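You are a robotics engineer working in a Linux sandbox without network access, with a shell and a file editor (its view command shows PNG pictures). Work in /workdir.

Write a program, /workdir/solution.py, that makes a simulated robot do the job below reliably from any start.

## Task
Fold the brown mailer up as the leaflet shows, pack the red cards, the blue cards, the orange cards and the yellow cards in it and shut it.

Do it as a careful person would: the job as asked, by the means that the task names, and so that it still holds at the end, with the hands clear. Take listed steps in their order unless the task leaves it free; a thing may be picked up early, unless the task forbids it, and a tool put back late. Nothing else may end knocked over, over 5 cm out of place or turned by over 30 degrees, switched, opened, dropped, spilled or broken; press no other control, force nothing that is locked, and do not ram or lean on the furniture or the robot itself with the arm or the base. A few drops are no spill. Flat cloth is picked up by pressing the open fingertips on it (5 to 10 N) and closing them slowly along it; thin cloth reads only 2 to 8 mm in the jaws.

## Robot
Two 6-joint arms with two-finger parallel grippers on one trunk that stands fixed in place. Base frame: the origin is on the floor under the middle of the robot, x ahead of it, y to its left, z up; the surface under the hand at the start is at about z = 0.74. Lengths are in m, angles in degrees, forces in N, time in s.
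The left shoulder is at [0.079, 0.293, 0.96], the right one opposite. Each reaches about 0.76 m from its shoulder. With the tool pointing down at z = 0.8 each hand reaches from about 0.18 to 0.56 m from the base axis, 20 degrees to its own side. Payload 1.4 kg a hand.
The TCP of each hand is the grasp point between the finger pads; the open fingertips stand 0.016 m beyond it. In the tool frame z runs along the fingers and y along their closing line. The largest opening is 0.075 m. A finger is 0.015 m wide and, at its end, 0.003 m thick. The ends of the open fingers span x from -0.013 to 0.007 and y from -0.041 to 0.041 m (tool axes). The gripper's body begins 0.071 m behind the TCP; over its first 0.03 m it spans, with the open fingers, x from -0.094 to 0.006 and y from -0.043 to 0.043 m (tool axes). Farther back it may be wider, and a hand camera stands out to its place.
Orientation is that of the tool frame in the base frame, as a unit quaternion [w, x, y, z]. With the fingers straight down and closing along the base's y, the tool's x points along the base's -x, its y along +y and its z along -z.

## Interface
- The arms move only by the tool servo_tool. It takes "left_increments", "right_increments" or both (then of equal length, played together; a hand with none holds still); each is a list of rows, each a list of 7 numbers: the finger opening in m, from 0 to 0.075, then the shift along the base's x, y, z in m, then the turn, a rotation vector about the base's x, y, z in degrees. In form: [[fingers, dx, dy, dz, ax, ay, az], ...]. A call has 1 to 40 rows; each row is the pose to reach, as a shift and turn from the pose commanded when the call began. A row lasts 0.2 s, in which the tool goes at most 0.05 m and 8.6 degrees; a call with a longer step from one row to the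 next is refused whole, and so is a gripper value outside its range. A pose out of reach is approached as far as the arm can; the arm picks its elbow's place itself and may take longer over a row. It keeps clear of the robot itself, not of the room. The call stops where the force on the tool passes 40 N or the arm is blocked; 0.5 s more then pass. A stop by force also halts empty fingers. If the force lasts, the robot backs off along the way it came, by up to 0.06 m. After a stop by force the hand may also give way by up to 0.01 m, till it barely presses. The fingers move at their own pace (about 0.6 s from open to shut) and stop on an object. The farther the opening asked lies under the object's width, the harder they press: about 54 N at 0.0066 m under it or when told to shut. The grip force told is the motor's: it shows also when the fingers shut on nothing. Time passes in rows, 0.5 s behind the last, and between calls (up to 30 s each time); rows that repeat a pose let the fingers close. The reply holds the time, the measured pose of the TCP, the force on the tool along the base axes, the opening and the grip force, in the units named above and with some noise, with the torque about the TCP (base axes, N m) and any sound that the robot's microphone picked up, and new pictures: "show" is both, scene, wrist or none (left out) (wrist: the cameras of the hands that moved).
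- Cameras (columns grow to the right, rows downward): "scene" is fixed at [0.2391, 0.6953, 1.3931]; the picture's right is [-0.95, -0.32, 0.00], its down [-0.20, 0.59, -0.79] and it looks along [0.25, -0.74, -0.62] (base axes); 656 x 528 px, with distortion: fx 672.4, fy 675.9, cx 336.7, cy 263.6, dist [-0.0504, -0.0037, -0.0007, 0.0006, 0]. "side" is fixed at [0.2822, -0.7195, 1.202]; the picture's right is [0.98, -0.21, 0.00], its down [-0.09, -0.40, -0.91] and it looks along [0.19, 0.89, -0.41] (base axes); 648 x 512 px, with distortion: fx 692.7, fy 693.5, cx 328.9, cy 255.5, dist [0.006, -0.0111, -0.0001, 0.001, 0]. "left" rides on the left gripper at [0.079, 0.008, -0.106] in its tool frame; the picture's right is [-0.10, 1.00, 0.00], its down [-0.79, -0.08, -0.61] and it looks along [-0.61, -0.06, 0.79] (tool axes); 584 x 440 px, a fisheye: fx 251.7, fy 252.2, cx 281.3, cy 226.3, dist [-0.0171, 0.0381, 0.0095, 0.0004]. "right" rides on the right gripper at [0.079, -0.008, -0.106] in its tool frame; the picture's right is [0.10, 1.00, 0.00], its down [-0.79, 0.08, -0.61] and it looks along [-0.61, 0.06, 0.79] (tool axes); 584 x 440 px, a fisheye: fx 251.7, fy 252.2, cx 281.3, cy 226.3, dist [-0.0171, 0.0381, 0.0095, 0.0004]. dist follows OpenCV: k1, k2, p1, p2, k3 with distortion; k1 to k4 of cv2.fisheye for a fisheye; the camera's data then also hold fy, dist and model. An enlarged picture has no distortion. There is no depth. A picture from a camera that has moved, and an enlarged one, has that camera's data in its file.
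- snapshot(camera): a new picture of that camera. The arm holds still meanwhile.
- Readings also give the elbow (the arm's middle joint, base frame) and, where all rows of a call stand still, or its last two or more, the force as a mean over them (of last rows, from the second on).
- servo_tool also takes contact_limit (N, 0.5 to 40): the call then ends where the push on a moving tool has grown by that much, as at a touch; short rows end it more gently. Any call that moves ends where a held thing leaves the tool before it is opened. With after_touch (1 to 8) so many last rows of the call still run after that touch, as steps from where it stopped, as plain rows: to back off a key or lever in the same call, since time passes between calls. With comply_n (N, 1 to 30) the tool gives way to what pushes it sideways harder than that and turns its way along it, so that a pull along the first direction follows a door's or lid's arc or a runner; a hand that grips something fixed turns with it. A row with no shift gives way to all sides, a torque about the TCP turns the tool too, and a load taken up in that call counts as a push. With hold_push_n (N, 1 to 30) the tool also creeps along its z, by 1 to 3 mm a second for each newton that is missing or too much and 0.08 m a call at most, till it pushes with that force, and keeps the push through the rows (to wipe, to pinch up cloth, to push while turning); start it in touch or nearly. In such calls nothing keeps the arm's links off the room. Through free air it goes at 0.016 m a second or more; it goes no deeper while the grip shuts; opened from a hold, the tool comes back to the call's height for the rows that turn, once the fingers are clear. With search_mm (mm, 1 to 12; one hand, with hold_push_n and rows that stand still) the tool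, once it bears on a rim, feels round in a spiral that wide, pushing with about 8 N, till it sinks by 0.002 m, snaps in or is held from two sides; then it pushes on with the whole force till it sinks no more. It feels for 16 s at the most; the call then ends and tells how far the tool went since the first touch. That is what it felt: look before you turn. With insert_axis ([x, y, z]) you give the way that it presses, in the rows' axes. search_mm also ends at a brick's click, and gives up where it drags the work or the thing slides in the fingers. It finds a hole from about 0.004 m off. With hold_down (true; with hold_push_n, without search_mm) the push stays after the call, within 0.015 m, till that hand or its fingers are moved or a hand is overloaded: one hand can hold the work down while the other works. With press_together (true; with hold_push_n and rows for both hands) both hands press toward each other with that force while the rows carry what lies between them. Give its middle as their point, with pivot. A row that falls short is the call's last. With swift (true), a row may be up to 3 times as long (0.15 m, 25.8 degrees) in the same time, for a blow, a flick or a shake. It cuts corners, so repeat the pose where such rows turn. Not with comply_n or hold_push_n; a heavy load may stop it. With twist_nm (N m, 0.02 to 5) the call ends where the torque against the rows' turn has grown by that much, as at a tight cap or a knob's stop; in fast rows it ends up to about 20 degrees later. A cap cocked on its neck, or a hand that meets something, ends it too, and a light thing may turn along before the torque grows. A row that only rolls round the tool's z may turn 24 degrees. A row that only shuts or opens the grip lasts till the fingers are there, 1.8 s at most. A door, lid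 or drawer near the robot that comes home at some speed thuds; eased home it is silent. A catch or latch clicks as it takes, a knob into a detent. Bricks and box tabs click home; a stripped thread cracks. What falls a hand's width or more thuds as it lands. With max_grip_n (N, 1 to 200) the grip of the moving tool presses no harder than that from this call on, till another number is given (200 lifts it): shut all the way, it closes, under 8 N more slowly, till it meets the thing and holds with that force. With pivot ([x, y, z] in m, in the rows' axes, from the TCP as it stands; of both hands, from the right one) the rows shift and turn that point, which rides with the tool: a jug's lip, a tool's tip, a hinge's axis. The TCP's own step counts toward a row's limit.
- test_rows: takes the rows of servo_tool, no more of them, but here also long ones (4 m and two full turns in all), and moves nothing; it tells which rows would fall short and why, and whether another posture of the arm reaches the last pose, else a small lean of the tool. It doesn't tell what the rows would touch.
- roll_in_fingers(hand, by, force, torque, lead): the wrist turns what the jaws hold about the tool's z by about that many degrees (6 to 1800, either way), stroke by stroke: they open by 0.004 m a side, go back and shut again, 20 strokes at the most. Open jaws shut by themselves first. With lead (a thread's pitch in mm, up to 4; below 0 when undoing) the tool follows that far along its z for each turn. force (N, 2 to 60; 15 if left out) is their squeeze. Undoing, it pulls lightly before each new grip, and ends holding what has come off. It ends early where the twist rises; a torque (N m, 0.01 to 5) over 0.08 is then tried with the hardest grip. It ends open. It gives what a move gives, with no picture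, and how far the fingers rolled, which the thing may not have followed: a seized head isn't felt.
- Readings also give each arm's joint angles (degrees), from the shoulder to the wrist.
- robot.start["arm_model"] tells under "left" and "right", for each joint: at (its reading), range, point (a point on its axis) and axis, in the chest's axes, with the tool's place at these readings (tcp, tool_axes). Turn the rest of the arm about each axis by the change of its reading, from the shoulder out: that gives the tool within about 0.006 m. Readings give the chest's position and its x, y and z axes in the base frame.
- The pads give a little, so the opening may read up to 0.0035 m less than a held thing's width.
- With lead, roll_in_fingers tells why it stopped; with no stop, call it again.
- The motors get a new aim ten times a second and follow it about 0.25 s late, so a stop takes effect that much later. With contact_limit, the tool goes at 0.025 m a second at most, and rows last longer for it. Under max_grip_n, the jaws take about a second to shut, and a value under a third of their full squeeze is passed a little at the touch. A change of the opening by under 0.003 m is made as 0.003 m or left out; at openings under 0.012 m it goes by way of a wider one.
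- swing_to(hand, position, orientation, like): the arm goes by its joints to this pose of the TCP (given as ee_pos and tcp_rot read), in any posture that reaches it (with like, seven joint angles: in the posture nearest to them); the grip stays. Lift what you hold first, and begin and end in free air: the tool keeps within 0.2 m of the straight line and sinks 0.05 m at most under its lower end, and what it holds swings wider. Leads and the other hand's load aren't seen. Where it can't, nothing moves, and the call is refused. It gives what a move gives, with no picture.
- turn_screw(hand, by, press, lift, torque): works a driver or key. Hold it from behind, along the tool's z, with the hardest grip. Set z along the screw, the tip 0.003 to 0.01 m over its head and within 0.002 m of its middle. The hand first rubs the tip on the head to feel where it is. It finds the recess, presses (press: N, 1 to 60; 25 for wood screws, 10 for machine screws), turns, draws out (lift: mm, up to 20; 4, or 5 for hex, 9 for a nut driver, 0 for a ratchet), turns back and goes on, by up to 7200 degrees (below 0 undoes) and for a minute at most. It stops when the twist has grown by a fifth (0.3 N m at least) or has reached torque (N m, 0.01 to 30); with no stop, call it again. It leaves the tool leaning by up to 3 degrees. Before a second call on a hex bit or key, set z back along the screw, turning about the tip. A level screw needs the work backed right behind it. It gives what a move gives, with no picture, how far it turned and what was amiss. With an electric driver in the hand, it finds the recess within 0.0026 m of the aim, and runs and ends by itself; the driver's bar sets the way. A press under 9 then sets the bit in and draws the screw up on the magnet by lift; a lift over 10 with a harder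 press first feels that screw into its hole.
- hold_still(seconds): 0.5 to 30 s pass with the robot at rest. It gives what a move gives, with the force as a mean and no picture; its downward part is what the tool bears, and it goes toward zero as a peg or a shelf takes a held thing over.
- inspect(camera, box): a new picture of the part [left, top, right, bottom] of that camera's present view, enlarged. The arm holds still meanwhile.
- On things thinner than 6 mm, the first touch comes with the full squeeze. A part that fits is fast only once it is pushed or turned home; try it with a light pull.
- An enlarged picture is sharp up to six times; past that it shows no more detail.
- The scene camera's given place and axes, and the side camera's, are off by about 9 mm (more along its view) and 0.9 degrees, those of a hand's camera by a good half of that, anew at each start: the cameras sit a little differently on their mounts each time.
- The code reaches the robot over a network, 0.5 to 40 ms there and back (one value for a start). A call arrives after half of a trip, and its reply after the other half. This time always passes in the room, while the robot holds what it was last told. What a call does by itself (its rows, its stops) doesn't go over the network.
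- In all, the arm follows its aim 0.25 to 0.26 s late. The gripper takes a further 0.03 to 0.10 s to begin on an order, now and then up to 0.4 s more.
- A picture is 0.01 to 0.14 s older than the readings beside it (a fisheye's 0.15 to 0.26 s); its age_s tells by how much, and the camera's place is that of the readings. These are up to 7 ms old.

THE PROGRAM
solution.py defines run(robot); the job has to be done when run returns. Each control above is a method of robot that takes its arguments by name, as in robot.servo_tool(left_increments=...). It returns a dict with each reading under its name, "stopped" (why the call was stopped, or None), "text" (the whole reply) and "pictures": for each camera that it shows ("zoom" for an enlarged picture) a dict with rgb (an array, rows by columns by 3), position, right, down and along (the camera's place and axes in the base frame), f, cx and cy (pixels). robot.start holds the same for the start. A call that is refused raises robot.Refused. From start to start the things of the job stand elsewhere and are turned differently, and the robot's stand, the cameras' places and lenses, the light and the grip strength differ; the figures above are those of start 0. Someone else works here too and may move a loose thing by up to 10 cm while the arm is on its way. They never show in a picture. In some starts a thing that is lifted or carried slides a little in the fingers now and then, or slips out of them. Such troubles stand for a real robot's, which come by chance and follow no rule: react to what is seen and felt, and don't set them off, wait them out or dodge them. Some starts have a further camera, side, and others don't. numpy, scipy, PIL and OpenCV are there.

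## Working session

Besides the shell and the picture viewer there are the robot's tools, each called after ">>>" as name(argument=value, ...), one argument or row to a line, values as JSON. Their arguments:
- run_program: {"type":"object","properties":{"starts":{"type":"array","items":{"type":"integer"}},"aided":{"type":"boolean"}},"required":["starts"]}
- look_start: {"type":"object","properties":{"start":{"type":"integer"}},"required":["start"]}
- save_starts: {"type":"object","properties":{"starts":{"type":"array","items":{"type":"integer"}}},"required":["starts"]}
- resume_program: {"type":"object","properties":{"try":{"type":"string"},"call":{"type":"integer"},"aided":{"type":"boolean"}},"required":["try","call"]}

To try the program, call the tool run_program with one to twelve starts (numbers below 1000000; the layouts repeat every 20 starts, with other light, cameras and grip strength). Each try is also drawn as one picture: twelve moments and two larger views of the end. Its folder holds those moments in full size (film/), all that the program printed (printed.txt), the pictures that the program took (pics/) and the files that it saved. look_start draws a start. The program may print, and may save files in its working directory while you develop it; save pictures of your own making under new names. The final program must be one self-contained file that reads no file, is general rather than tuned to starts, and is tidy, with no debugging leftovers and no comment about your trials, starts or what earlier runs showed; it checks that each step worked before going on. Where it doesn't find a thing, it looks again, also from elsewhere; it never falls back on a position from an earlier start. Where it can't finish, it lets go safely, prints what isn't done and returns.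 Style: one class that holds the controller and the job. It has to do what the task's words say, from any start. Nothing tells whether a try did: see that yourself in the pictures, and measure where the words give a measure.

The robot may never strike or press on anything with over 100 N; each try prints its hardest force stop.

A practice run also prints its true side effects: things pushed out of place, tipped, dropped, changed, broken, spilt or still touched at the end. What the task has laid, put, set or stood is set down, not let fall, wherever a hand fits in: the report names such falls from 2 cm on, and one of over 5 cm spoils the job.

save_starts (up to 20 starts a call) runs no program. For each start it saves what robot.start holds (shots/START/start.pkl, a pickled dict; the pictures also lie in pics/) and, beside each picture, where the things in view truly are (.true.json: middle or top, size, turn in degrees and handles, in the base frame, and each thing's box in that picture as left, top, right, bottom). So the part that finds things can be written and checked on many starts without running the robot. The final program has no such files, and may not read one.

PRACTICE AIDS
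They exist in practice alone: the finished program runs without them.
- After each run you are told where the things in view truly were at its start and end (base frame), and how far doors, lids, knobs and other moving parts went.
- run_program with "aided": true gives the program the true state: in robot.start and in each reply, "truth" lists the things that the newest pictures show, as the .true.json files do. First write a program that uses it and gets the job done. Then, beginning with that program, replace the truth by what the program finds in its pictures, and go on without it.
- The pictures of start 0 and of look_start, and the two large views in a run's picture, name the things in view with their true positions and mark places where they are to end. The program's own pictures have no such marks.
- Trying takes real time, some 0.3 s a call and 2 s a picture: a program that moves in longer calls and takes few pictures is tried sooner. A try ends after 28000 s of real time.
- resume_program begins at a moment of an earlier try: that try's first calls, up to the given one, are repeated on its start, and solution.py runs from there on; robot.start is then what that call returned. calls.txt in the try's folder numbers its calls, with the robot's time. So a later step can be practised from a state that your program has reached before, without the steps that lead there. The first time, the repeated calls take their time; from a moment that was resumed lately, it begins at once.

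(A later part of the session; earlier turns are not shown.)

>>> run_program(
  starts=[232,227,229,231,233,235,237,238,239,246,249,252],
)

```text
start 232: the program ran to its end; ended at 1338 s after 675 calls; force stops 0; side effects: none; picture: runs/122_start232/film.png
truly, at the start (base frame, m): brown mailer middle [0.414, 0.023, 0.741], turned -80.0 degrees; red cards middle [0.701, 0.286, 0.749], turned -153.0 degrees; brown mailer inside top [0.418, 0.024, 0.743], turned -80.0 degrees; blue cards middle [0.578, -0.15, 0.749], turned -139.0 degrees; orange cards middle [0.571, 0.296, 0.749], turned 47.0 degrees; yellow cards middle [0.674, -0.137, 0.749], turned 44.0 degrees; brown mailer left inner wall middle [0.383, 0.207, 0.741], turned to 0.0 degrees (shut 90.0, open 0.0); brown mailer left wall top middle [0.388, 0.176, 0.741], turned to 0.0 degrees (shut 90.0, open 0.0); brown mailer left front ear middle [0.304, 0.125, 0.741], turned to -0.0 degrees (shut 90.0, open 0.0); brown mailer left outer wall middle [0.394, 0.144, 0.741], turned to 0.0 degrees (shut 90.0, open 0.0); pink ticket roll middle [0.338, -0.333, 0.755], turned -65.0 degrees; pink ticket roll middle [0.41, -0.332, 0.755], turned -15.0 degrees; brown mailer left back ear middle [0.485, 0.156, 0.741], turned to 0.0 degrees (shut 90.0, open 0.0); brown mailer front wall middle [0.323, 0.008, 0.741], turned to 0.0 degrees (shut 90.0, open 0.0); pink ticket roll middle [0.334, -0.26, 0.755], turned -90.0 degrees; pink ticket roll middle [0.472, -0.288, 0.755], turned 10.0 degrees
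truly, at the end (base frame, m): brown mailer middle [0.414, 0.085, 0.742], turned -83.0 degrees; red cards middle [0.782, 0.309, 0.749], turned -158.0 degrees; brown mailer inside top [0.418, 0.085, 0.743], turned -83.0 degrees; blue cards middle [0.578, -0.15, 0.749], turned -139.0 degrees; orange cards middle [0.571, 0.296, 0.749], turned 47.0 degrees; yellow cards middle [0.674, -0.137, 0.749], turned 44.0 degrees; brown mailer left wall top middle [0.403, 0.174, 0.799], turned to 94.9 degrees (shut 90.0, open 0.0); brown mailer right wall top middle [0.425, -0.005, 0.799], turned to 92.2 degrees (shut 90.0, open 0.0); brown mailer right front ear middle [0.389, -0.009, 0.77], turned to 89.6 degrees (shut 90.0, open 0.0); brown mailer left outer wall middle [0.402, 0.178, 0.771], turned to 89.6 degrees (shut 90.0, open 0.0); brown mailer left front ear middle [0.367, 0.17, 0.77], turned to 89.6 degrees (shut 90.0, open 0.0); brown mailer right outer wall middle [0.425, -0.008, 0.771], turned to 89.5 degrees (shut 90.0, open 0.0); brown mailer left inner wall middle [0.403, 0.171, 0.77], turned to 85.1 degrees (shut 90.0, open 0.0); brown mailer right inner wall middle [0.424, -0.001, 0.771], turned to 87.1 degrees (shut 90.0, open 0.0); brown mailer left back ear middle [0.438, 0.179, 0.77], turned to 89.6 degrees (shut 90.0, open 0.0); brown mailer right back ear middle [0.46, 0.0, 0.77], turned to 89.6 degrees (shut 90.0, open 0.0)
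truly, parts that move: brown mailer left inner wall turns from 90 (shut) to 0 (open) degrees: 0 at the start, -0.1 to 100.1 on the way, 85.1 at the end; brown mailer left wall top turns from 90 (shut) to 0 (open) degrees: 0 at the start, 0 to 98.3 on the way, 94.9 at the end; brown mailer left front ear turns from 90 (shut) to 0 (open) degrees: -0 at the start, -21.5 to 151.2 on the way, 89.6 at the end; brown mailer left outer wall turns from 90 (shut) to 0 (open) degrees: 0 at the start, -0.1 to 90 on the way, 89.6 at the end; brown mailer left back ear turns from 90 (shut) to 0 (open) degrees: 0 at the start, -5.8 to 147.4 on the way, 89.6 at the end; brown mailer front wall turns from 90 (shut) to 0 (open) degrees: 0 at the start, 0 to 143.9 on the way, 89 at the end; brown mailer right front ear turns from 90 (shut) to 0 (open) degrees: -0 at the start, -21.5 to 151.6 on the way, 89.6 at the end; brown mailer right inner wall turns from 90 (shut) to 0 (open) degrees: 0 at the start, 0 to 110.5 on the way, 87.1 at the end
SETBACK 675 j.pack_all() the red cards are not in the mailer
END call 675 t 1338

start 227: the program ran to its end; ended at 1431 s after 695 calls; force stops 0; side effects: none; picture: runs/122_start227/film.png
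truly, at the start (base frame, m): brown mailer middle [0.251, -0.001, 0.741], turned -96.0 degrees; red cards middle [0.397, 0.191, 0.749], turned 131.0 degrees; brown mailer inside top [0.255, -0.002, 0.743], turned -96.0 degrees; blue cards middle [0.539, -0.239, 0.749], turned 11.0 degrees; orange cards middle [0.536, 0.184, 0.749], turned -150.0 degrees; yellow cards middle [0.403, -0.216, 0.749], turned -94.0 degrees; brown mailer right back ear middle [0.331, -0.128, 0.741], turned to 0.0 degrees (shut 90.0, open 0.0); brown mailer right outer wall middle [0.239, -0.123, 0.741], turned to 0.0 degrees (shut 90.0, open 0.0); brown mailer right wall top middle [0.236, -0.156, 0.741], turned to 0.0 degrees (shut 90.0, open 0.0); brown mailer right inner wall middle [0.233, -0.187, 0.741], turned to 0.0 degrees (shut 90.0, open 0.0); brown mailer right lid wing middle [0.426, -0.123, 0.741], turned to 0.0 degrees (shut 90.0, open 0.0); brown mailer back wall middle [0.344, -0.011, 0.741], turned to -0.0 degrees (shut 90.0, open 0.0); brown mailer right front ear middle [0.148, -0.11, 0.741], turned to -0.0 degrees (shut 90.0, open 0.0); brown mailer lid middle [0.435, -0.019, 0.741], turned to -0.0 degrees (shut 90.0, open 0.0); brown mailer front wall middle [0.159, 0.008, 0.741], turned to 0.0 degrees (shut 90.0, open 0.0); pink ticket roll middle [0.256, -0.358, 0.755], turned -40.0 degrees
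truly, at the end (base frame, m): brown mailer middle [0.395, -0.01, 0.741], turned -110.0 degrees; red cards middle [0.44, 0.017, 0.752], turned -20.0 degrees; brown mailer inside top [0.399, -0.011, 0.743], turned -110.0 degrees; blue cards middle [0.416, -0.055, 0.752], turned -18.0 degrees; orange cards middle [0.382, 0.037, 0.752], turned 161.0 degrees; yellow cards middle [0.359, -0.034, 0.752], turned -20.0 degrees; brown mailer right wall top middle [0.364, -0.095, 0.799], turned to 90.7 degrees (shut 90.0, open 0.0); brown mailer left wall top middle [0.426, 0.075, 0.799], turned to 91.4 degrees (shut 90.0, open 0.0); brown mailer left front ear middle [0.392, 0.087, 0.77], turned to 89.6 degrees (shut 90.0, open 0.0); brown mailer right back ear middle [0.397, -0.106, 0.769], turned to 89.6 degrees (shut 90.0, open 0.0); brown mailer right outer wall middle [0.363, -0.098, 0.771], turned to 89.5 degrees (shut 90.0, open 0.0); brown mailer right lid wing middle [0.367, -0.085, 0.776], turned to 93.8 degrees (shut 90.0, open 0.0); brown mailer right inner wall middle [0.366, -0.091, 0.771], turned to 88.6 degrees (shut 90.0, open 0.0); brown mailer left outer wall middle [0.427, 0.078, 0.771], turned to 89.5 degrees (shut 90.0, open 0.0); brown mailer left lid wing middle [0.423, 0.067, 0.776], turned to 89.9 degrees (shut 90.0, open 0.0); brown mailer left inner wall middle [0.425, 0.071, 0.771], turned to 87.9 degrees (shut 90.0, open 0.0)
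truly, parts that move: brown mailer right back ear turns from 90 (shut) to 0 (open) degrees: 0 at the start, -5.2 to 152.9 on the way, 89.6 at the end; brown mailer right outer wall turns from 90 (shut) to 0 (open) degrees: 0 at the start, -0.1 to 90 on the way, 89.5 at the end; brown mailer right wall top turns from 90 (shut) to 0 (open) degrees: 0 at the start, -0.4 to 94.9 on the way, 90.7 at the end; brown mailer right inner wall turns from 90 (shut) to 0 (open) degrees: 0 at the start, -0.2 to 110.6 on the way, 88.6 at the end; brown mailer right lid wing turns from 90 (shut) to 0 (open) degrees: 0 at the start, 0 to 157.3 on the way, 93.8 at the end; brown mailer back wall turns from 90 (shut) to 0 (open) degrees: -0 at the start, -0.1 to 137.2 on the way, 90.9 at the end; brown mailer right front ear turns from 90 (shut) to 0 (open) degrees: -0 at the start, -14 to 153.1 on the way, 89.6 at the end; brown mailer lid turns from 90 (shut) to 0 (open) degrees: -0 at the start, -124.6 to 91.2 on the way, 91.1 at the end
END call 695 t 1430

start 229: the program ran to its end; ended at 1590 s after 802 calls; force stops 1, the hardest at 40 N; side effects: none; picture: runs/122_start229/film.png
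truly, at the start (base frame, m): brown mailer middle [0.263, -0.031, 0.741], turned -76.0 degrees; red cards middle [0.623, 0.177, 0.749], turned -34.0 degrees; brown mailer inside top [0.267, -0.03, 0.743], turned -76.0 degrees; blue cards middle [0.399, -0.23, 0.749], turned 0.0 degrees; orange cards middle [0.44, 0.196, 0.749], turned -88.0 degrees; yellow cards middle [0.471, -0.219, 0.749], turned -176.0 degrees; brown mailer right outer wall middle [0.293, -0.15, 0.741], turned to 0.0 degrees (shut 90.0, open 0.0); brown mailer right wall top middle [0.301, -0.181, 0.741], turned to 0.0 degrees (shut 90.0, open 0.0); brown mailer right inner wall middle [0.309, -0.212, 0.741], turned to 0.0 degrees (shut 90.0, open 0.0); brown mailer right front ear middle [0.203, -0.168, 0.741], turned to -0.0 degrees (shut 90.0, open 0.0); brown mailer right back ear middle [0.381, -0.124, 0.741], turned to 0.0 degrees (shut 90.0, open 0.0); brown mailer front wall middle [0.174, -0.054, 0.741], turned to 0.0 degrees (shut 90.0, open 0.0); brown mailer back wall middle [0.354, -0.008, 0.741], turned to -0.0 degrees (shut 90.0, open 0.0); pink ticket roll middle [0.256, -0.358, 0.755], turned -40.0 degrees; brown mailer right lid wing middle [0.469, -0.086, 0.741], turned to 0.0 degrees (shut 90.0, open 0.0); pink ticket roll middle [0.184, -0.36, 0.755], turned -90.0 degrees
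truly, at the end (base frame, m): brown mailer middle [0.388, -0.004, 0.741], turned -113.0 degrees; red cards middle [0.431, 0.016, 0.752], turned 157.0 degrees; brown mailer inside top [0.391, -0.006, 0.743], turned -113.0 degrees; blue cards middle [0.405, -0.048, 0.752], turned -24.0 degrees; orange cards middle [0.376, 0.04, 0.752], turned 157.0 degrees; yellow cards middle [0.351, -0.027, 0.752], turned 157.0 degrees; brown mailer right wall top middle [0.353, -0.087, 0.799], turned to 93.2 degrees (shut 90.0, open 0.0); brown mailer left wall top middle [0.423, 0.079, 0.799], turned to 91.6 degrees (shut 90.0, open 0.0); brown mailer right back ear middle [0.385, -0.101, 0.769], turned to 89.6 degrees (shut 90.0, open 0.0); brown mailer right outer wall middle [0.351, -0.09, 0.771], turned to 89.5 degrees (shut 90.0, open 0.0); brown mailer right lid wing middle [0.357, -0.077, 0.776], turned to 96.0 degrees (shut 90.0, open 0.0); brown mailer right inner wall middle [0.354, -0.084, 0.771], turned to 86.1 degrees (shut 90.0, open 0.0); brown mailer left outer wall middle [0.424, 0.082, 0.771], turned to 89.5 degrees (shut 90.0, open 0.0); brown mailer right front ear middle [0.32, -0.073, 0.77], turned to 89.6 degrees (shut 90.0, open 0.0); brown mailer left lid wing middle [0.419, 0.072, 0.776], turned to 89.8 degrees (shut 90.0, open 0.0); brown mailer left inner wall middle [0.421, 0.076, 0.771], turned to 87.7 degrees (shut 90.0, open 0.0)
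truly, parts that move: brown mailer right outer wall turns from 90 (shut) to 0 (open) degrees: 0 at the start, -0.1 to 90 on the way, 89.5 at the end; brown mailer right wall top turns from 90 (shut) to 0 (open) degrees: 0 at the start, 0 to 95.5 on the way, 93.2 at the end; brown mailer right inner wall turns from 90 (shut) to 0 (open) degrees: 0 at the start, 0 to 110.3 on the way, 86.1 at the end; brown mailer right front ear turns from 90 (shut) to 0 (open) degrees: -0 at the start, -22.4 to 156.3 on the way, 89.6 at the end; brown mailer right back ear turns from 90 (shut) to 0 (open) degrees: 0 at the start, -7.6 to 152.9 on the way, 89.6 at the end; brown mailer front wall turns from 90 (shut) to 0 (open) degrees: 0 at the start, 0 to 144.2 on the way, 89.4 at the end; brown mailer back wall turns from 90 (shut) to 0 (open) degrees: -0 at the start, -0 to 138.4 on the way, 90.8 at the end; brown mailer right lid wing turns from 90 (shut) to 0 (open) degrees: 0 at the start, 0 to 160.6 on the way, 96 at the end
END call 802 t 1590

start 231: the program ran to its end; ended at 1424 s after 713 calls; force stops 0; side effects: none; picture: runs/122_start231/film.png
truly, at the start (base frame, m): brown mailer middle [0.397, 0.07, 0.741], turned -78.0 degrees; red cards middle [0.483, 0.323, 0.749], turned 120.0 degrees; brown mailer inside top [0.401, 0.071, 0.743], turned -78.0 degrees; blue cards middle [0.544, -0.142, 0.749], turned -18.0 degrees; orange cards middle [0.629, 0.314, 0.749], turned -76.0 degrees; yellow cards middle [0.688, -0.087, 0.749], turned 73.0 degrees; pink ticket roll middle [0.338, -0.333, 0.755], turned -65.0 degrees; pink ticket roll middle [0.41, -0.332, 0.755], turned -15.0 degrees; pink ticket roll middle [0.334, -0.26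, 0.755], turned -90.0 degrees; pink ticket roll middle [0.472, -0.288, 0.755], turned 10.0 degrees; pink ticket roll middle [0.406, -0.258, 0.755], turned -40.0 degrees; peg stand middle [0.597, -0.29, 0.767], turned -90.0 degrees; brown mailer left inner wall middle [0.357, 0.253, 0.741], turned to 0.0 degrees (shut 90.0, open 0.0); brown mailer left wall top middle [0.364, 0.221, 0.741], turned to 0.0 degrees (shut 90.0, open 0.0); brown mailer left front ear middle [0.282, 0.166, 0.741], turned to -0.0 degrees (shut 90.0, open 0.0); brown mailer left outer wall middle [0.371, 0.19, 0.741], turned to 0.0 degrees (shut 90.0, open 0.0)
truly, at the end (base frame, m): brown mailer middle [0.405, 0.073, 0.741], turned -113.0 degrees; red cards middle [0.447, 0.09, 0.752], turned -24.0 degrees; brown mailer inside top [0.409, 0.072, 0.743], turned -113.0 degrees; blue cards middle [0.423, 0.026, 0.752], turned -23.0 degrees; orange cards middle [0.396, 0.118, 0.752], turned 157.0 degrees; yellow cards middle [0.367, 0.049, 0.752], turned 158.0 degrees; brown mailer right wall top middle [0.37, -0.01, 0.799], turned to 93.4 degrees (shut 90.0, open 0.0); brown mailer left wall top middle [0.441, 0.156, 0.799], turned to 92.4 degrees (shut 90.0, open 0.0); brown mailer left front ear middle [0.408, 0.17, 0.77], turned to 89.6 degrees (shut 90.0, open 0.0); brown mailer right back ear middle [0.402, -0.023, 0.769], turned to 89.6 degrees (shut 90.0, open 0.0); brown mailer right outer wall middle [0.368, -0.013, 0.771], turned to 89.5 degrees (shut 90.0, open 0.0); brown mailer left lid wing middle [0.437, 0.149, 0.776], turned to 90.0 degrees (shut 90.0, open 0.0); brown mailer left outer wall middle [0.442, 0.159, 0.771], turned to 89.5 degrees (shut 90.0, open 0.0); brown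 mailer right lid wing middle [0.373, -0.001, 0.776], turned to 92.8 degrees (shut 90.0, open 0.0); brown mailer left inner wall middle [0.439, 0.153, 0.771], turned to 86.9 degrees (shut 90.0, open 0.0); brown mailer right inner wall middle [0.371, -0.006, 0.771], turned to 85.8 degrees (shut 90.0, open 0.0)
truly, parts that move: brown mailer left inner wall turns from 90 (shut) to 0 (open) degrees: 0 at the start, -0.1 to 98.9 on the way, 86.9 at the end; brown mailer left wall top turns from 90 (shut) to 0 (open) degrees: 0 at the start, 0 to 98 on the way, 92.4 at the end; brown mailer left front ear turns from 90 (shut) to 0 (open) degrees: -0 at the start, -18.5 to 151.7 on the way, 89.6 at the end; brown mailer left outer wall turns from 90 (shut) to 0 (open) degrees: 0 at the start, -0.1 to 90.1 on the way, 89.5 at the end; brown mailer right front ear turns from 90 (shut) to 0 (open) degrees: -0 at the start, -18.5 to 152.5 on the way, 89.6 at the end; brown mailer left back ear turns from 90 (shut) to 0 (open) degrees: 0 at the start, -5.3 to 149.6 on the way, 89.6 at the end; brown mailer back wall turns from 90 (shut) to 0 (open) degrees: -0 at the start, -0 to 137.3 on the way, 91.1 at the end; brown mailer left lid wing turns from 90 (shut) to 0 (open) degrees: 0 at the start, 0 to 160.9 on the way, 90 at the end
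END call 713 t 1424

start 233: the program ran to its end; ended at 1501 s after 726 calls; force stops 0; side effects: none; picture: runs/122_start233/film.png
truly, at the start (base frame, m): brown mailer middle [0.257, 0.038, 0.741], turned -88.0 degrees; red cards middle [0.448, 0.262, 0.749], turned 26.0 degrees; brown mailer inside top [0.261, 0.039, 0.743], turned -88.0 degrees; blue cards middle [0.54, -0.14, 0.749], turned -15.0 degrees; orange cards middle [0.552, 0.206, 0.749], turned 173.0 degrees; yellow cards middle [0.422, -0.175, 0.749], turned 21.0 degrees; brown mailer left back ear middle [0.344, 0.16, 0.741], turned to 0.0 degrees (shut 90.0, open 0.0); brown mailer left lid wing middle [0.439, 0.149, 0.741], turned to 0.0 degrees (shut 90.0, open 0.0); brown mailer left outer wall middle [0.252, 0.161, 0.741], turned to 0.0 degrees (shut 90.0, open 0.0); brown mailer left wall top middle [0.251, 0.193, 0.741], turned to 0.0 degrees (shut 90.0, open 0.0); brown mailer left inner wall middle [0.25, 0.225, 0.741], turned to 0.0 degrees (shut 90.0, open 0.0); brown mailer back wall middle [0.35, 0.042, 0.741], turned to -0.0 degrees (shut 90.0, open 0.0); pink ticket roll middle [0.26, -0.382, 0.755], turned -15.0 degrees; brown mailer lid middle [0.442, 0.046, 0.741], turned to -0.0 degrees (shut 90.0, open 0.0); pink ticket roll middle [0.188, -0.383, 0.755], turned -65.0 degrees; pink ticket roll middle [0.322, -0.338, 0.755], turned 10.0 degrees
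truly, at the end (base frame, m): brown mailer middle [0.4, 0.046, 0.741], turned -112.0 degrees; red cards middle [0.443, 0.066, 0.752], turned -23.0 degrees; brown mailer inside top [0.403, 0.045, 0.743], turned -112.0 degrees; blue cards middle [0.416, 0.002, 0.752], turned -22.0 degrees; orange cards middle [0.391, 0.089, 0.752], turned 157.0 degrees; yellow cards middle [0.363, 0.024, 0.752], turned -22.0 degrees; brown mailer right wall top middle [0.366, -0.037, 0.799], turned to 93.5 degrees (shut 90.0, open 0.0); brown mailer left wall top middle [0.434, 0.129, 0.799], turned to 92.3 degrees (shut 90.0, open 0.0); brown mailer right back ear middle [0.398, -0.051, 0.769], turned to 89.6 degrees (shut 90.0, open 0.0); brown mailer right outer wall middle [0.364, -0.04, 0.771], turned to 89.5 degrees (shut 90.0, open 0.0); brown mailer right lid wing middle [0.369, -0.029, 0.776], turned to 93.1 degrees (shut 90.0, open 0.0); brown mailer right inner wall middle [0.367, -0.034, 0.771], turned to 85.8 degrees (shut 90.0, open 0.0); brown mailer left outer wall middle [0.435, 0.133, 0.771], turned to 89.5 degrees (shut 90.0, open 0.0); brown mailer left lid wing middle [0.431, 0.122, 0.776], turned to 89.9 degrees (shut 90.0, open 0.0); brown mailer left inner wall middle [0.433, 0.126, 0.771], turned to 87.0 degrees (shut 90.0, open 0.0); brown mailer left back ear middle [0.466, 0.116, 0.769], turned to 89.6 degrees (shut 90.0, open 0.0)
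truly, parts that move: brown mailer left back ear turns from 90 (shut) to 0 (open) degrees: 0 at the start, -8.2 to 147.6 on the way, 89.6 at the end; brown mailer left lid wing turns from 90 (shut) to 0 (open) degrees: 0 at the start, 0 to 164.9 on the way, 89.9 at the end; brown mailer left outer wall turns from 90 (shut) to 0 (open) degrees: 0 at the start, -0.2 to 90.3 on the way, 89.5 at the end; brown mailer left wall top turns from 90 (shut) to 0 (open) degrees: 0 at the start, 0 to 98.7 on the way, 92.3 at the end; brown mailer left inner wall turns from 90 (shut) to 0 (open) degrees: 0 at the start, -0.1 to 99.5 on the way, 87 at the end; brown mailer back wall turns from 90 (shut) to 0 (open) degrees: -0 at the start, -0 to 138.6 on the way, 90.6 at the end; brown mailer lid turns from 90 (shut) to 0 (open) degrees: -0 at the start, -125.9 to 91.5 on the way, 91.5 at the end; brown mailer right inner wall turns from 90 (shut) to 0 (open) degrees: 0 at the start, -0.1 to 109.8 on the way, 85.8 at the end
END call 726 t 1501

start 235: the program ran to its end; ended at 1454 s after 725 calls; force stops 0; side effects: none; picture: runs/122_start235/film.png
truly, at the start (base frame, m): brown mailer middle [0.242, 0.133, 0.741], turned -92.0 degrees; red cards middle [0.399, 0.29, 0.749], turned 0.0 degrees; brown mailer inside top [0.246, 0.133, 0.743], turned -92.0 degrees; blue cards middle [0.432, -0.102, 0.749], turned 28.0 degrees; orange cards middle [0.512, 0.303, 0.749], turned 155.0 degrees; yellow cards middle [0.576, -0.145, 0.749], turned -7.0 degrees; brown mailer left back ear middle [0.338, 0.248, 0.741], turned to 0.0 degrees (shut 90.0, open 0.0); pink ticket roll middle [0.26, -0.332, 0.755], turned -15.0 degrees; brown mailer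 back wall middle [0.335, 0.13, 0.741], turned to -0.0 degrees (shut 90.0, open 0.0); pink ticket roll middle [0.322, -0.288, 0.755], turned 10.0 degrees; brown mailer left outer wall middle [0.247, 0.256, 0.741], turned to 0.0 degrees (shut 90.0, open 0.0); peg stand middle [0.447, -0.29, 0.767], turned -90.0 degrees; brown mailer left lid wing middle [0.432, 0.23, 0.741], turned to 0.0 degrees (shut 90.0, open 0.0); brown mailer left wall top middle [0.248, 0.288, 0.741], turned to 0.0 degrees (shut 90.0, open 0.0); brown mailer left inner wall middle [0.249, 0.32, 0.741], turned to 0.0 degrees (shut 90.0, open 0.0); brown mailer lid middle [0.427, 0.127, 0.741], turned to -0.0 degrees (shut 90.0, open 0.0)
truly, at the end (base frame, m): brown mailer middle [0.388, 0.08, 0.741], turned -112.0 degrees; red cards middle [0.431, 0.1, 0.752], turned -21.0 degrees; brown mailer inside top [0.392, 0.079, 0.743], turned -112.0 degrees; blue cards middle [0.409, 0.036, 0.752], turned -21.0 degrees; orange cards middle [0.381, 0.134, 0.752], turned -21.0 degrees; yellow cards middle [0.356, 0.071, 0.752], turned -21.0 degrees; brown mailer right wall top middle [0.355, -0.004, 0.799], turned to 93.4 degrees (shut 90.0, open 0.0); brown mailer left wall top middle [0.421, 0.164, 0.799], turned to 93.7 degrees (shut 90.0, open 0.0); brown mailer left lid wing middle [0.417, 0.157, 0.78], turned to 88.0 degrees (shut 90.0, open 0.0); brown mailer right back ear middle [0.387, -0.017, 0.769], turned to 89.6 degrees (shut 90.0, open 0.0); brown mailer right outer wall middle [0.353, -0.007, 0.771], turned to 89.5 degrees (shut 90.0, open 0.0); brown mailer left outer wall middle [0.422, 0.167, 0.771], turned to 89.6 degrees (shut 90.0, open 0.0); brown mailer right inner wall middle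 [0.356, 0.0, 0.771], turned to 85.9 degrees (shut 90.0, open 0.0); brown mailer left inner wall middle [0.42, 0.161, 0.771], turned to 86.4 degrees (shut 90.0, open 0.0); brown mailer right lid wing middle [0.361, 0.014, 0.783], turned to 120.6 degrees (shut 90.0, open 0.0); brown mailer left back ear middle [0.454, 0.151, 0.769], turned to 89.6 degrees (shut 90.0, open 0.0)
truly, parts that move: brown mailer left back ear turns from 90 (shut) to 0 (open) degrees: 0 at the start, -6.9 to 150.3 on the way, 89.6 at the end; brown mailer back wall turns from 90 (shut) to 0 (open) degrees: -0 at the start, -0 to 138 on the way, 90.4 at the end; brown mailer left outer wall turns from 90 (shut) to 0 (open) degrees: 0 at the start, -0.1 to 90.4 on the way, 89.6 at the end; brown mailer left lid wing turns from 90 (shut) to 0 (open) degrees: 0 at the start, 0 to 161.8 on the way, 88 at the end; brown mailer left wall top turns from 90 (shut) to 0 (open) degrees: 0 at the start, 0 to 98.3 on the way, 93.7 at the end; brown mailer left inner wall turns from 90 (shut) to 0 (open) degrees: 0 at the start, 0 to 105.9 on the way, 86.4 at the end; brown mailer lid turns from 90 (shut) to 0 (open) degrees: -0 at the start, -125.3 to 88.6 on the way, 88.1 at the end; brown mailer tuck flap turns from 90 (shut) to 0 (open) degrees: -0 at the start, -0 to 122.8 on the way, 91.3 at the end
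END call 725 t 1454

start 237: the program ran to its end; ended at 1587 s after 814 calls; force stops 0; side effects: none; picture: runs/122_start237/film.png
truly, at the start (base frame, m): brown mailer middle [0.419, 0.044, 0.741], turned -65.0 degrees; red cards middle [0.534, 0.315, 0.749], turned -97.0 degrees; brown mailer inside top [0.422, 0.046, 0.743], turned -65.0 degrees; blue cards middle [0.6, -0.123, 0.749], turned -173.0 degrees; orange cards middle [0.699, 0.31, 0.749], turned 88.0 degrees; yellow cards middle [0.72, -0.112, 0.749], turned 175.0 degrees; pink ticket roll middle [0.338, -0.333, 0.755], turned -65.0 degrees; pink ticket roll middle [0.41, -0.332, 0.755], turned -15.0 degrees; pink ticket roll middle [0.334, -0.26, 0.755], turned -90.0 degrees; pink ticket roll middle [0.406, -0.258, 0.755], turned -40.0 degrees; pink ticket roll middle [0.472, -0.288, 0.755], turned 10.0 degrees; brown mailer left inner wall middle [0.341, 0.214, 0.741], turned to 0.0 degrees (shut 90.0, open 0.0); peg stand middle [0.597, -0.29, 0.767], turned -90.0 degrees; brown mailer right front ear middle [0.385, -0.102, 0.741], turned to -0.0 degrees (shut 90.0, open 0.0); brown mailer left wall top middle [0.354, 0.185, 0.741], turned to 0.0 degrees (shut 90.0, open 0.0)
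truly, at the end (base frame, m): brown mailer middle [0.389, 0.076, 0.741], turned -112.0 degrees; red cards middle [0.433, 0.095, 0.752], turned 157.0 degrees; brown mailer inside top [0.393, 0.074, 0.743], turned -112.0 degrees; blue cards middle [0.409, 0.028, 0.752], turned 160.0 degrees; orange cards middle [0.38, 0.119, 0.752], turned -23.0 degrees; yellow cards middle [0.355, 0.051, 0.752], turned 159.0 degrees; brown mailer left wall top middle [0.424, 0.159, 0.799], turned to 91.2 degrees (shut 90.0, open 0.0); brown mailer right wall top middle [0.355, -0.008, 0.799], turned to 93.4 degrees (shut 90.0, open 0.0); brown mailer left front ear middle [0.391, 0.173, 0.77], turned to 89.6 degrees (shut 90.0, open 0.0); brown mailer right back ear middle [0.387, -0.021, 0.769], turned to 89.6 degrees (shut 90.0, open 0.0); brown mailer left lid wing middle [0.42, 0.152, 0.776], turned to 89.6 degrees (shut 90.0, open 0.0); brown mailer left outer wall middle [0.425, 0.162, 0.771], turned to 89.5 degrees (shut 90.0, open 0.0); brown mailer right outer wall middle [0.354, -0.011, 0.771], turned to 89.5 degrees (shut 90.0, open 0.0); brown mailer left inner wall middle [0.422, 0.156, 0.771], turned to 88.1 degrees (shut 90.0, open 0.0); brown mailer right lid wing middle [0.359, 0.002, 0.776], turned to 95.6 degrees (shut 90.0, open 0.0); brown mailer right inner wall middle [0.356, -0.004, 0.771], turned to 85.9 degrees (shut 90.0, open 0.0)
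truly, parts that move: brown mailer left inner wall turns from 90 (shut) to 0 (open) degrees: 0 at the start, -0.1 to 107.1 on the way, 88.1 at the end; brown mailer right front ear turns from 90 (shut) to 0 (open) degrees: -0 at the start, -20.9 to 150.1 on the way, 89.6 at the end; brown mailer left wall top turns from 90 (shut) to 0 (open) degrees: 0 at the start, 0 to 98.2 on the way, 91.2 at the end; brown mailer left outer wall turns from 90 (shut) to 0 (open) degrees: 0 at the start, -0.1 to 90.4 on the way, 89.5 at the end; brown mailer left back ear turns from 90 (shut) to 0 (open) degrees: 0 at the start, -6.7 to 147.5 on the way, 89.6 at the end; brown mailer left front ear turns from 90 (shut) to 0 (open) degrees: -0 at the start, -20.9 to 149.1 on the way, 89.6 at the end; brown mailer left lid wing turns from 90 (shut) to 0 (open) degrees: 0 at the start, 0 to 160.4 on the way, 89.6 at the end; brown mailer back wall turns from 90 (shut) to 0 (open) degrees: -0 at the start, -0.1 to 137.9 on the way, 91 at the end
END call 814 t 1587

start 238: the program ran to its end; ended at 277 s after 210 calls; force stops 0; side effects: none; picture: runs/122_start238/film.png
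truly, at the start (base frame, m): brown mailer middle [0.359, -0.143, 0.741], turned -91.0 degrees; red cards middle [0.512, 0.086, 0.749], turned 16.0 degrees; brown mailer inside top [0.363, -0.143, 0.743], turned -91.0 degrees; blue cards middle [0.488, -0.334, 0.749], turned -45.0 degrees; orange cards middle [0.655, 0.003, 0.749], turned 72.0 degrees; yellow cards middle [0.632, -0.323, 0.749], turned 176.0 degrees; brown mailer right inner wall middle [0.357, -0.33, 0.741], turned to 0.0 degrees (shut 90.0, open 0.0); brown mailer right wall top middle [0.358, -0.298, 0.741], turned to 0.0 degrees (shut 90.0, open 0.0); brown mailer right outer wall middle [0.358, -0.266, 0.741], turned to 0.0 degrees (shut 90.0, open 0.0); pink ticket roll middle [0.356, -0.458, 0.755], turned -40.0 degrees; brown mailer right front ear middle [0.266, -0.261, 0.741], turned to -0.0 degrees (shut 90.0, open 0.0); brown mailer right back ear middle [0.45, -0.263, 0.741], turned to 0.0 degrees (shut 90.0, open 0.0); pink ticket roll middle [0.284, -0.46, 0.755], turned -90.0 degrees; pink ticket roll middle [0.422, -0.488, 0.755], turned 10.0 degrees; pink ticket roll middle [0.36, -0.532, 0.755], turned -15.0 degrees; pink ticket roll middle [0.288, -0.533, 0.755], turned -65.0 degrees
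truly, at the end (base frame, m): brown mailer middle [0.359, -0.143, 0.741], turned -91.0 degrees; red cards middle [0.512, 0.086, 0.749], turned 16.0 degrees; brown mailer inside top [0.363, -0.143, 0.743], turned -91.0 degrees; blue cards middle [0.488, -0.334, 0.749], turned -45.0 degrees; orange cards middle [0.655, 0.003, 0.749], turned 72.0 degrees; yellow cards middle [0.632, -0.323, 0.749], turned 176.0 degrees; brown mailer right inner wall middle [0.357, -0.33, 0.741], turned to 0.0 degrees (shut 90.0, open 0.0); brown mailer right wall top middle [0.358, -0.298, 0.741], turned to 0.0 degrees (shut 90.0, open 0.0); brown mailer right outer wall middle [0.358, -0.266, 0.741], turned to 0.0 degrees (shut 90.0, open 0.0); brown mailer right front ear middle [0.266, -0.261, 0.741], turned to -0.0 degrees (shut 90.0, open 0.0); pink ticket roll middle [0.284, -0.46, 0.755], turned -90.0 degrees; pink ticket roll middle [0.356, -0.458, 0.755], turned -40.0 degrees; brown mailer right back ear middle [0.45, -0.263, 0.741], turned to 0.0 degrees (shut 90.0, open 0.0); pink ticket roll middle [0.422, -0.488, 0.755], turned 10.0 degrees; pink ticket roll middle [0.288, -0.533, 0.755], turned -65.0 degrees; pink ticket roll middle [0.36, -0.532, 0.755], turned -15.0 degrees
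truly, parts that move: brown mailer right inner wall turns from 90 (shut) to 0 (open) degrees: 0 at the start, 0 to 0 on the way, 0 at the end; brown mailer right wall top turns from 90 (shut) to 0 (open) degrees: 0 at the start, 0 to 0 on the way, 0 at the end; brown mailer right outer wall turns from 90 (shut) to 0 (open) degrees: 0 at the start, 0 to 0 on the way, 0 at the end; brown mailer right front ear turns from 90 (shut) to 0 (open) degrees: -0 at the start, -0 to -0 on the way, -0 at the end; brown mailer right back ear turns from 90 (shut) to 0 (open) degrees: 0 at the start, 0 to 0 on the way, 0 at the end; brown mailer front wall turns from 90 (shut) to 0 (open) degrees: 0 at the start, 0 to 0 on the way, 0 at the end; brown mailer left inner wall turns from 90 (shut) to 0 (open) degrees: 0 at the start, 0 to 0 on the way, 0 at the end; brown mailer left wall top turns from 90 (shut) to 0 (open) degrees: 0 at the start, 0 to 0 on the way, 0 at the end
SETBACK 210 j.survey(j.calibrate()) the flat blank is not to be seen
END call 210 t 277

start 239: the program ran to its end; ended at 1448 s after 714 calls; force stops 0; side effects: none; picture: runs/122_start239/film.png
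truly, at the start (base frame, m): brown mailer middle [0.326, 0.06, 0.741], turned -113.0 degrees; red cards middle [0.569, 0.188, 0.749], turned -108.0 degrees; brown mailer inside top [0.33, 0.059, 0.743], turned -113.0 degrees; blue cards middle [0.342, -0.214, 0.749], turned -77.0 degrees; orange cards middle [0.705, 0.225, 0.749], turned -75.0 degrees; yellow cards middle [0.568, -0.185, 0.749], turned -153.0 degrees; pink ticket roll middle [0.31, -0.382, 0.755], turned -15.0 degrees; pink ticket roll middle [0.238, -0.383, 0.755], turned -65.0 degrees; pink ticket roll middle [0.372, -0.338, 0.755], turned 10.0 degrees; pink ticket roll middle [0.306, -0.308, 0.755], turned -40.0 degrees; pink ticket roll middle [0.234, -0.31, 0.755], turned -90.0 degrees; peg stand middle [0.497, -0.34, 0.767], turned -90.0 degrees; brown mailer left front ear middle [0.289, 0.205, 0.741], turned to -0.0 degrees (shut 90.0, open 0.0); brown mailer left inner wall middle [0.401, 0.232, 0.741], turned to 0.0 degrees (shut 90.0, open 0.0); brown mailer left wall top middle [0.388, 0.202, 0.741], turned to 0.0 degrees (shut 90.0, open 0.0); brown mailer left outer wall middle [0.375, 0.173, 0.741], turned to 0.0 degrees (shut 90.0, open 0.0)
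truly, at the end (base frame, m): brown mailer middle [0.404, 0.039, 0.741], turned -111.0 degrees; red cards middle [0.447, 0.057, 0.752], turned 159.0 degrees; brown mailer inside top [0.408, 0.038, 0.743], turned -111.0 degrees; blue cards middle [0.422, -0.007, 0.752], turned -21.0 degrees; orange cards middle [0.392, 0.082, 0.752], turned 160.0 degrees; yellow cards middle [0.368, 0.016, 0.752], turned -20.0 degrees; brown mailer right wall top middle [0.372, -0.045, 0.799], turned to 93.4 degrees (shut 90.0, open 0.0); brown mailer left wall top middle [0.436, 0.123, 0.799], turned to 91.6 degrees (shut 90.0, open 0.0); brown mailer right back ear middle [0.405, -0.058, 0.769], turned to 89.6 degrees (shut 90.0, open 0.0); brown mailer right outer wall middle [0.371, -0.048, 0.771], turned to 89.5 degrees (shut 90.0, open 0.0); brown mailer right lid wing middle [0.376, -0.037, 0.776], turned to 92.0 degrees (shut 90.0, open 0.0); brown mailer left front ear middle [0.403, 0.136, 0.77], turned to 89.6 degrees (shut 90.0, open 0.0); brown mailer right inner wall middle [0.374, -0.042, 0.771], turned to 85.8 degrees (shut 90.0, open 0.0); brown mailer left outer wall middle [0.438, 0.126, 0.771], turned to 89.5 degrees (shut 90.0, open 0.0); brown mailer left lid wing middle [0.434, 0.116, 0.776], turned to 89.6 degrees (shut 90.0, open 0.0); brown mailer left inner wall middle [0.435, 0.12, 0.771], turned to 87.7 degrees (shut 90.0, open 0.0)
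truly, parts that move: brown mailer left front ear turns from 90 (shut) to 0 (open) degrees: -0 at the start, -16.3 to 154 on the way, 89.6 at the end; brown mailer left inner wall turns from 90 (shut) to 0 (open) degrees: 0 at the start, 0 to 107.1 on the way, 87.7 at the end; brown mailer left wall top turns from 90 (shut) to 0 (open) degrees: 0 at the start, 0 to 98.8 on the way, 91.6 at the end; brown mailer left outer wall turns from 90 (shut) to 0 (open) degrees: 0 at the start, -0.1 to 90.4 on the way, 89.5 at the end; brown mailer right inner wall turns from 90 (shut) to 0 (open) degrees: 0 at the start, 0 to 110 on the way, 85.8 at the end; brown mailer right wall top turns from 90 (shut) to 0 (open) degrees: 0 at the start, -0.5 to 95.6 on the way, 93.4 at the end; brown mailer left back ear turns from 90 (shut) to 0 (open) degrees: 0 at the start, -8.3 to 147.2 on the way, 89.6 at the end; brown mailer left lid wing turns from 90 (shut) to 0 (open) degrees: 0 at the start, 0 to 162.3 on the way, 89.6 at the end
END call 714 t 1448

start 246: the program ran to its end; ended at 131 s after 88 calls; force stops 0; side effects: none; picture: runs/122_start246/film.png
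truly, at the start (base frame, m): brown mailer middle [0.275, 0.029, 0.741], turned -93.0 degrees; red cards middle [0.435, 0.255, 0.749], turned -2.0 degrees; brown mailer inside top [0.279, 0.029, 0.743], turned -93.0 degrees; blue cards middle [0.39, -0.21, 0.749], turned 102.0 degrees; orange cards middle [0.548, 0.232, 0.749], turned -80.0 degrees; yellow cards middle [0.532, -0.204, 0.749], turned 90.0 degrees; brown mailer left back ear middle [0.373, 0.142, 0.741], turned to 0.0 degrees (shut 90.0, open 0.0); brown mailer left wall top middle [0.283, 0.184, 0.741], turned to 0.0 degrees (shut 90.0, open 0.0); brown mailer left inner wall middle [0.285, 0.216, 0.741], turned to 0.0 degrees (shut 90.0, open 0.0); brown mailer left outer wall middle [0.282, 0.152, 0.741], turned to 0.0 degrees (shut 90.0, open 0.0); brown mailer left lid wing middle [0.466, 0.122, 0.741], turned to 0.0 degrees (shut 90.0, open 0.0); brown mailer right wall top middle [0.266, -0.125, 0.741], turned to 0.0 degrees (shut 90.0, open 0.0); brown mailer right inner wall middle [0.265, -0.157, 0.741], turned to 0.0 degrees (shut 90.0, open 0.0); brown mailer right outer wall middle [0.268, -0.093, 0.741], turned to 0.0 degrees (shut 90.0, open 0.0); brown mailer right back ear middle [0.36, -0.094, 0.741], turned to 0.0 degrees (shut 90.0, open 0.0); brown mailer left front ear middle [0.19, 0.153, 0.741], turned to -0.0 degrees (shut 90.0, open 0.0)
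truly, at the end (base frame, m): brown mailer middle [0.275, 0.029, 0.741], turned -93.0 degrees; red cards middle [0.509, 0.297, 0.749], turned 91.0 degrees; brown mailer inside top [0.279, 0.029, 0.743], turned -93.0 degrees; blue cards middle [0.422, -0.492, 0.749], turned 76.0 degrees; orange cards middle [0.548, 0.232, 0.749], turned -80.0 degrees; yellow cards middle [0.532, -0.204, 0.749], turned 90.0 degrees; brown mailer left inner wall middle [0.285, 0.216, 0.741], turned to 0.0 degrees (shut 90.0, open 0.0); brown mailer left wall top middle [0.283, 0.184, 0.741], turned to 0.0 degrees (shut 90.0, open 0.0); brown mailer left outer wall middle [0.282, 0.152, 0.741], turned to 0.0 degrees (shut 90.0, open 0.0); peg stand middle [0.447, -0.34, 0.767], turned -90.0 degrees; brown mailer left front ear middle [0.19, 0.153, 0.741], turned to -0.0 degrees (shut 90.0, open 0.0); brown mailer left back ear middle [0.373, 0.142, 0.741], turned to 0.0 degrees (shut 90.0, open 0.0); pink ticket roll middle [0.322, -0.338, 0.755], turned 10.0 degrees; pink ticket roll middle [0.26, -0.382, 0.755], turned -15.0 degrees; brown mailer left lid wing middle [0.466, 0.122, 0.741], turned to 0.0 degrees (shut 90.0, open 0.0); brown mailer front wall middle [0.182, 0.034, 0.741], turned to 0.0 degrees (shut 90.0, open 0.0)
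truly, parts that move: brown mailer left back ear turns from 90 (shut) to 0 (open) degrees: 0 at the start, 0 to 0 on the way, 0 at the end; brown mailer left wall top turns from 90 (shut) to 0 (open) degrees: 0 at the start, 0 to 0 on the way, 0 at the end; brown mailer left inner wall turns from 90 (shut) to 0 (open) degrees: 0 at the start, 0 to 0 on the way, 0 at the end; brown mailer left outer wall turns from 90 (shut) to 0 (open) degrees: 0 at the start, 0 to 0 on the way, 0 at the end; brown mailer left lid wing turns from 90 (shut) to 0 (open) degrees: 0 at the start, 0 to 0 on the way, 0 at the end; brown mailer right wall top turns from 90 (shut) to 0 (open) degrees: 0 at the start, 0 to 0 on the way, 0 at the end; brown mailer right inner wall turns from 90 (shut) to 0 (open) degrees: 0 at the start, 0 to 0 on the way, 0 at the end; brown mailer right outer wall turns from 90 (shut) to 0 (open) degrees: 0 at the start, 0 to 0 on the way, 0 at the end
SETBACK 88 j.arrange() a pose is out of reach
END call 88 t 132

start 249: the program ran to its end; ended at 1524 s after 759 calls; force stops 0; side effects: none; picture: runs/122_start249/film.png
truly, at the start (base frame, m): brown mailer middle [0.263, -0.031, 0.741], turned -76.0 degrees; red cards middle [0.623, 0.177, 0.749], turned -34.0 degrees; brown mailer inside top [0.267, -0.03, 0.743], turned -76.0 degrees; blue cards middle [0.399, -0.23, 0.749], turned 0.0 degrees; orange cards middle [0.44, 0.196, 0.749], turned -88.0 degrees; yellow cards middle [0.471, -0.219, 0.749], turned -176.0 degrees; brown mailer right wall top middle [0.301, -0.181, 0.741], turned to 0.0 degrees (shut 90.0, open 0.0); brown mailer right inner wall middle [0.309, -0.212, 0.741], turned to 0.0 degrees (shut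 90.0, open 0.0); brown mailer right outer wall middle [0.293, -0.15, 0.741], turned to 0.0 degrees (shut 90.0, open 0.0); brown mailer right back ear middle [0.381, -0.124, 0.741], turned to 0.0 degrees (shut 90.0, open 0.0); brown mailer right front ear middle [0.203, -0.168, 0.741], turned to -0.0 degrees (shut 90.0, open 0.0); brown mailer right lid wing middle [0.469, -0.086, 0.741], turned to 0.0 degrees (shut 90.0, open 0.0); brown mailer back wall middle [0.354, -0.008, 0.741], turned to -0.0 degrees (shut 90.0, open 0.0); pink ticket roll middle [0.256, -0.358, 0.755], turned -40.0 degrees; pink ticket roll middle [0.322, -0.388, 0.755], turned 10.0 degrees; brown mailer front wall middle [0.174, -0.054, 0.741], turned to 0.0 degrees (shut 90.0, open 0.0)
truly, at the end (base frame, m): brown mailer middle [0.39, -0.005, 0.741], turned -113.0 degrees; red cards middle [0.434, 0.016, 0.752], turned 158.0 degrees; brown mailer inside top [0.393, -0.007, 0.743], turned -113.0 degrees; blue cards middle [0.413, -0.051, 0.752], turned -23.0 degrees; orange cards middle [0.378, 0.039, 0.752], turned 157.0 degrees; yellow cards middle [0.352, -0.023, 0.752], turned 157.0 degrees; brown mailer right wall top middle [0.354, -0.088, 0.799], turned to 93.5 degrees (shut 90.0, open 0.0); brown mailer left wall top middle [0.425, 0.078, 0.799], turned to 91.1 degrees (shut 90.0, open 0.0); brown mailer left front ear middle [0.392, 0.092, 0.77], turned to 89.6 degrees (shut 90.0, open 0.0); brown mailer right back ear middle [0.387, -0.102, 0.769], turned to 89.6 degrees (shut 90.0, open 0.0); brown mailer right outer wall middle [0.353, -0.091, 0.771], turned to 89.5 degrees (shut 90.0, open 0.0); brown mailer right lid wing middle [0.358, -0.079, 0.776], turned to 95.5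 degrees (shut 90.0, open 0.0); brown mailer right inner wall middle [0.356, -0.085, 0.771], turned to 85.8 degrees (shut 90.0, open 0.0); brown mailer left outer wall middle [0.426, 0.081, 0.771], turned to 89.5 degrees (shut 90.0, open 0.0); brown mailer left lid wing middle [0.421, 0.071, 0.776], turned to 89.9 degrees (shut 90.0, open 0.0); brown mailer left inner wall middle [0.423, 0.075, 0.771], turned to 88.2 degrees (shut 90.0, open 0.0)
truly, parts that move: brown mailer right wall top turns from 90 (shut) to 0 (open) degrees: 0 at the start, 0 to 95 on the way, 93.5 at the end; brown mailer right inner wall turns from 90 (shut) to 0 (open) degrees: 0 at the start, 0 to 109.6 on the way, 85.8 at the end; brown mailer right outer wall turns from 90 (shut) to 0 (open) degrees: 0 at the start, -0.1 to 90 on the way, 89.5 at the end; brown mailer right back ear turns from 90 (shut) to 0 (open) degrees: 0 at the start, -6.1 to 156.1 on the way, 89.6 at the end; brown mailer right front ear turns from 90 (shut) to 0 (open) degrees: -0 at the start, -20.4 to 153.5 on the way, 89.6 at the end; brown mailer right lid wing turns from 90 (shut) to 0 (open) degrees: 0 at the start, 0 to 160.6 on the way, 95.5 at the end; brown mailer back wall turns from 90 (shut) to 0 (open) degrees: -0 at the start, -0 to 137.7 on the way, 90.9 at the end; brown mailer front wall turns from 90 (shut) to 0 (open) degrees: 0 at the start, 0 to 143.5 on the way, 89.4 at the end
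END call 759 t 1524

start 252: the program ran to its end; ended at 1508 s after 744 calls; force stops 0; side effects: none; picture: runs/122_start252/film.png
truly, at the start (base frame, m): brown mailer middle [0.414, 0.023, 0.741], turned -80.0 degrees; red cards middle [0.702, 0.286, 0.749], turned -153.0 degrees; brown mailer inside top [0.418, 0.024, 0.743], turned -80.0 degrees; blue cards middle [0.578, -0.15, 0.749], turned -139.0 degrees; orange cards middle [0.571, 0.296, 0.749], turned 47.0 degrees; yellow cards middle [0.674, -0.137, 0.749], turned 44.0 degrees; pink ticket roll middle [0.338, -0.333, 0.755], turned -65.0 degrees; pink ticket roll middle [0.41, -0.332, 0.755], turned -15.0 degrees; pink ticket roll middle [0.334, -0.26, 0.755], turned -90.0 degrees; pink ticket roll middle [0.472, -0.288, 0.755], turned 10.0 degrees; pink ticket roll middle [0.406, -0.258, 0.755], turned -40.0 degrees; peg stand middle [0.597, -0.29, 0.767], turned -90.0 degrees; brown mailer right inner wall middle [0.445, -0.161, 0.741], turned to 0.0 degrees (shut 90.0, open 0.0); brown mailer left inner wall middle [0.383, 0.207, 0.741], turned to 0.0 degrees (shut 90.0, open 0.0); brown mailer right wall top middle [0.44, -0.129, 0.741], turned to 0.0 degrees (shut 90.0, open 0.0); brown mailer right front ear middle [0.343, -0.109, 0.741], turned to -0.0 degrees (shut 90.0, open 0.0)
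truly, at the end (base frame, m): brown mailer middle [0.4, 0.088, 0.741], turned -108.0 degrees; red cards middle [0.446, 0.11, 0.752], turned 163.0 degrees; brown mailer inside top [0.403, 0.087, 0.743], turned -108.0 degrees; blue cards middle [0.422, 0.046, 0.752], turned -16.0 degrees; orange cards middle [0.385, 0.131, 0.752], turned -17.0 degrees; yellow cards middle [0.364, 0.06, 0.752], turned 163.0 degrees; brown mailer right wall top middle [0.372, 0.002, 0.799], turned to 93.5 degrees (shut 90.0, open 0.0); brown mailer left wall top middle [0.427, 0.174, 0.799], turned to 92.8 degrees (shut 90.0, open 0.0); brown mailer right back ear middle [0.406, -0.009, 0.769], turned to 89.6 degrees (shut 90.0, open 0.0); brown mailer right outer wall middle [0.371, -0.001, 0.771], turned to 89.5 degrees (shut 90.0, open 0.0); brown mailer left front ear middle [0.393, 0.184, 0.77], turned to 89.6 degrees (shut 90.0, open 0.0); brown mailer right lid wing middle [0.375, 0.012, 0.776], turned to 95.3 degrees (shut 90.0, open 0.0); brown mailer right inner wall middle [0.373, 0.005, 0.771], turned to 85.8 degrees (shut 90.0, open 0.0); brown mailer left outer wall middle [0.428, 0.177, 0.771], turned to 89.5 degrees (shut 90.0, open 0.0); brown mailer left lid wing middle [0.425, 0.166, 0.776], turned to 89.5 degrees (shut 90.0, open 0.0); brown mailer right front ear middle [0.338, 0.013, 0.77], turned to 89.6 degrees (shut 90.0, open 0.0)
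truly, parts that move: brown mailer right inner wall turns from 90 (shut) to 0 (open) degrees: 0 at the start, -0.1 to 109.6 on the way, 85.8 at the end; brown mailer left inner wall turns from 90 (shut) to 0 (open) degrees: 0 at the start, -0.1 to 99.7 on the way, 86.5 at the end; brown mailer right wall top turns from 90 (shut) to 0 (open) degrees: 0 at the start, 0 to 97.6 on the way, 93.5 at the end; brown mailer right front ear turns from 90 (shut) to 0 (open) degrees: -0 at the start, -17.6 to 152.9 on the way, 89.6 at the end; brown mailer left wall top turns from 90 (shut) to 0 (open) degrees: 0 at the start, 0 to 98.2 on the way, 92.8 at the end; brown mailer left front ear turns from 90 (shut) to 0 (open) degrees: -0 at the start, -17.6 to 154.2 on the way, 89.6 at the end; brown mailer left outer wall turns from 90 (shut) to 0 (open) degrees: 0 at the start, -0.1 to 90.4 on the way, 89.5 at the end; brown mailer left back ear turns from 90 (shut) to 0 (open) degrees: 0 at the start, -5.8 to 150.5 on the way, 89.6 at the end
END call 744 t 1508
```

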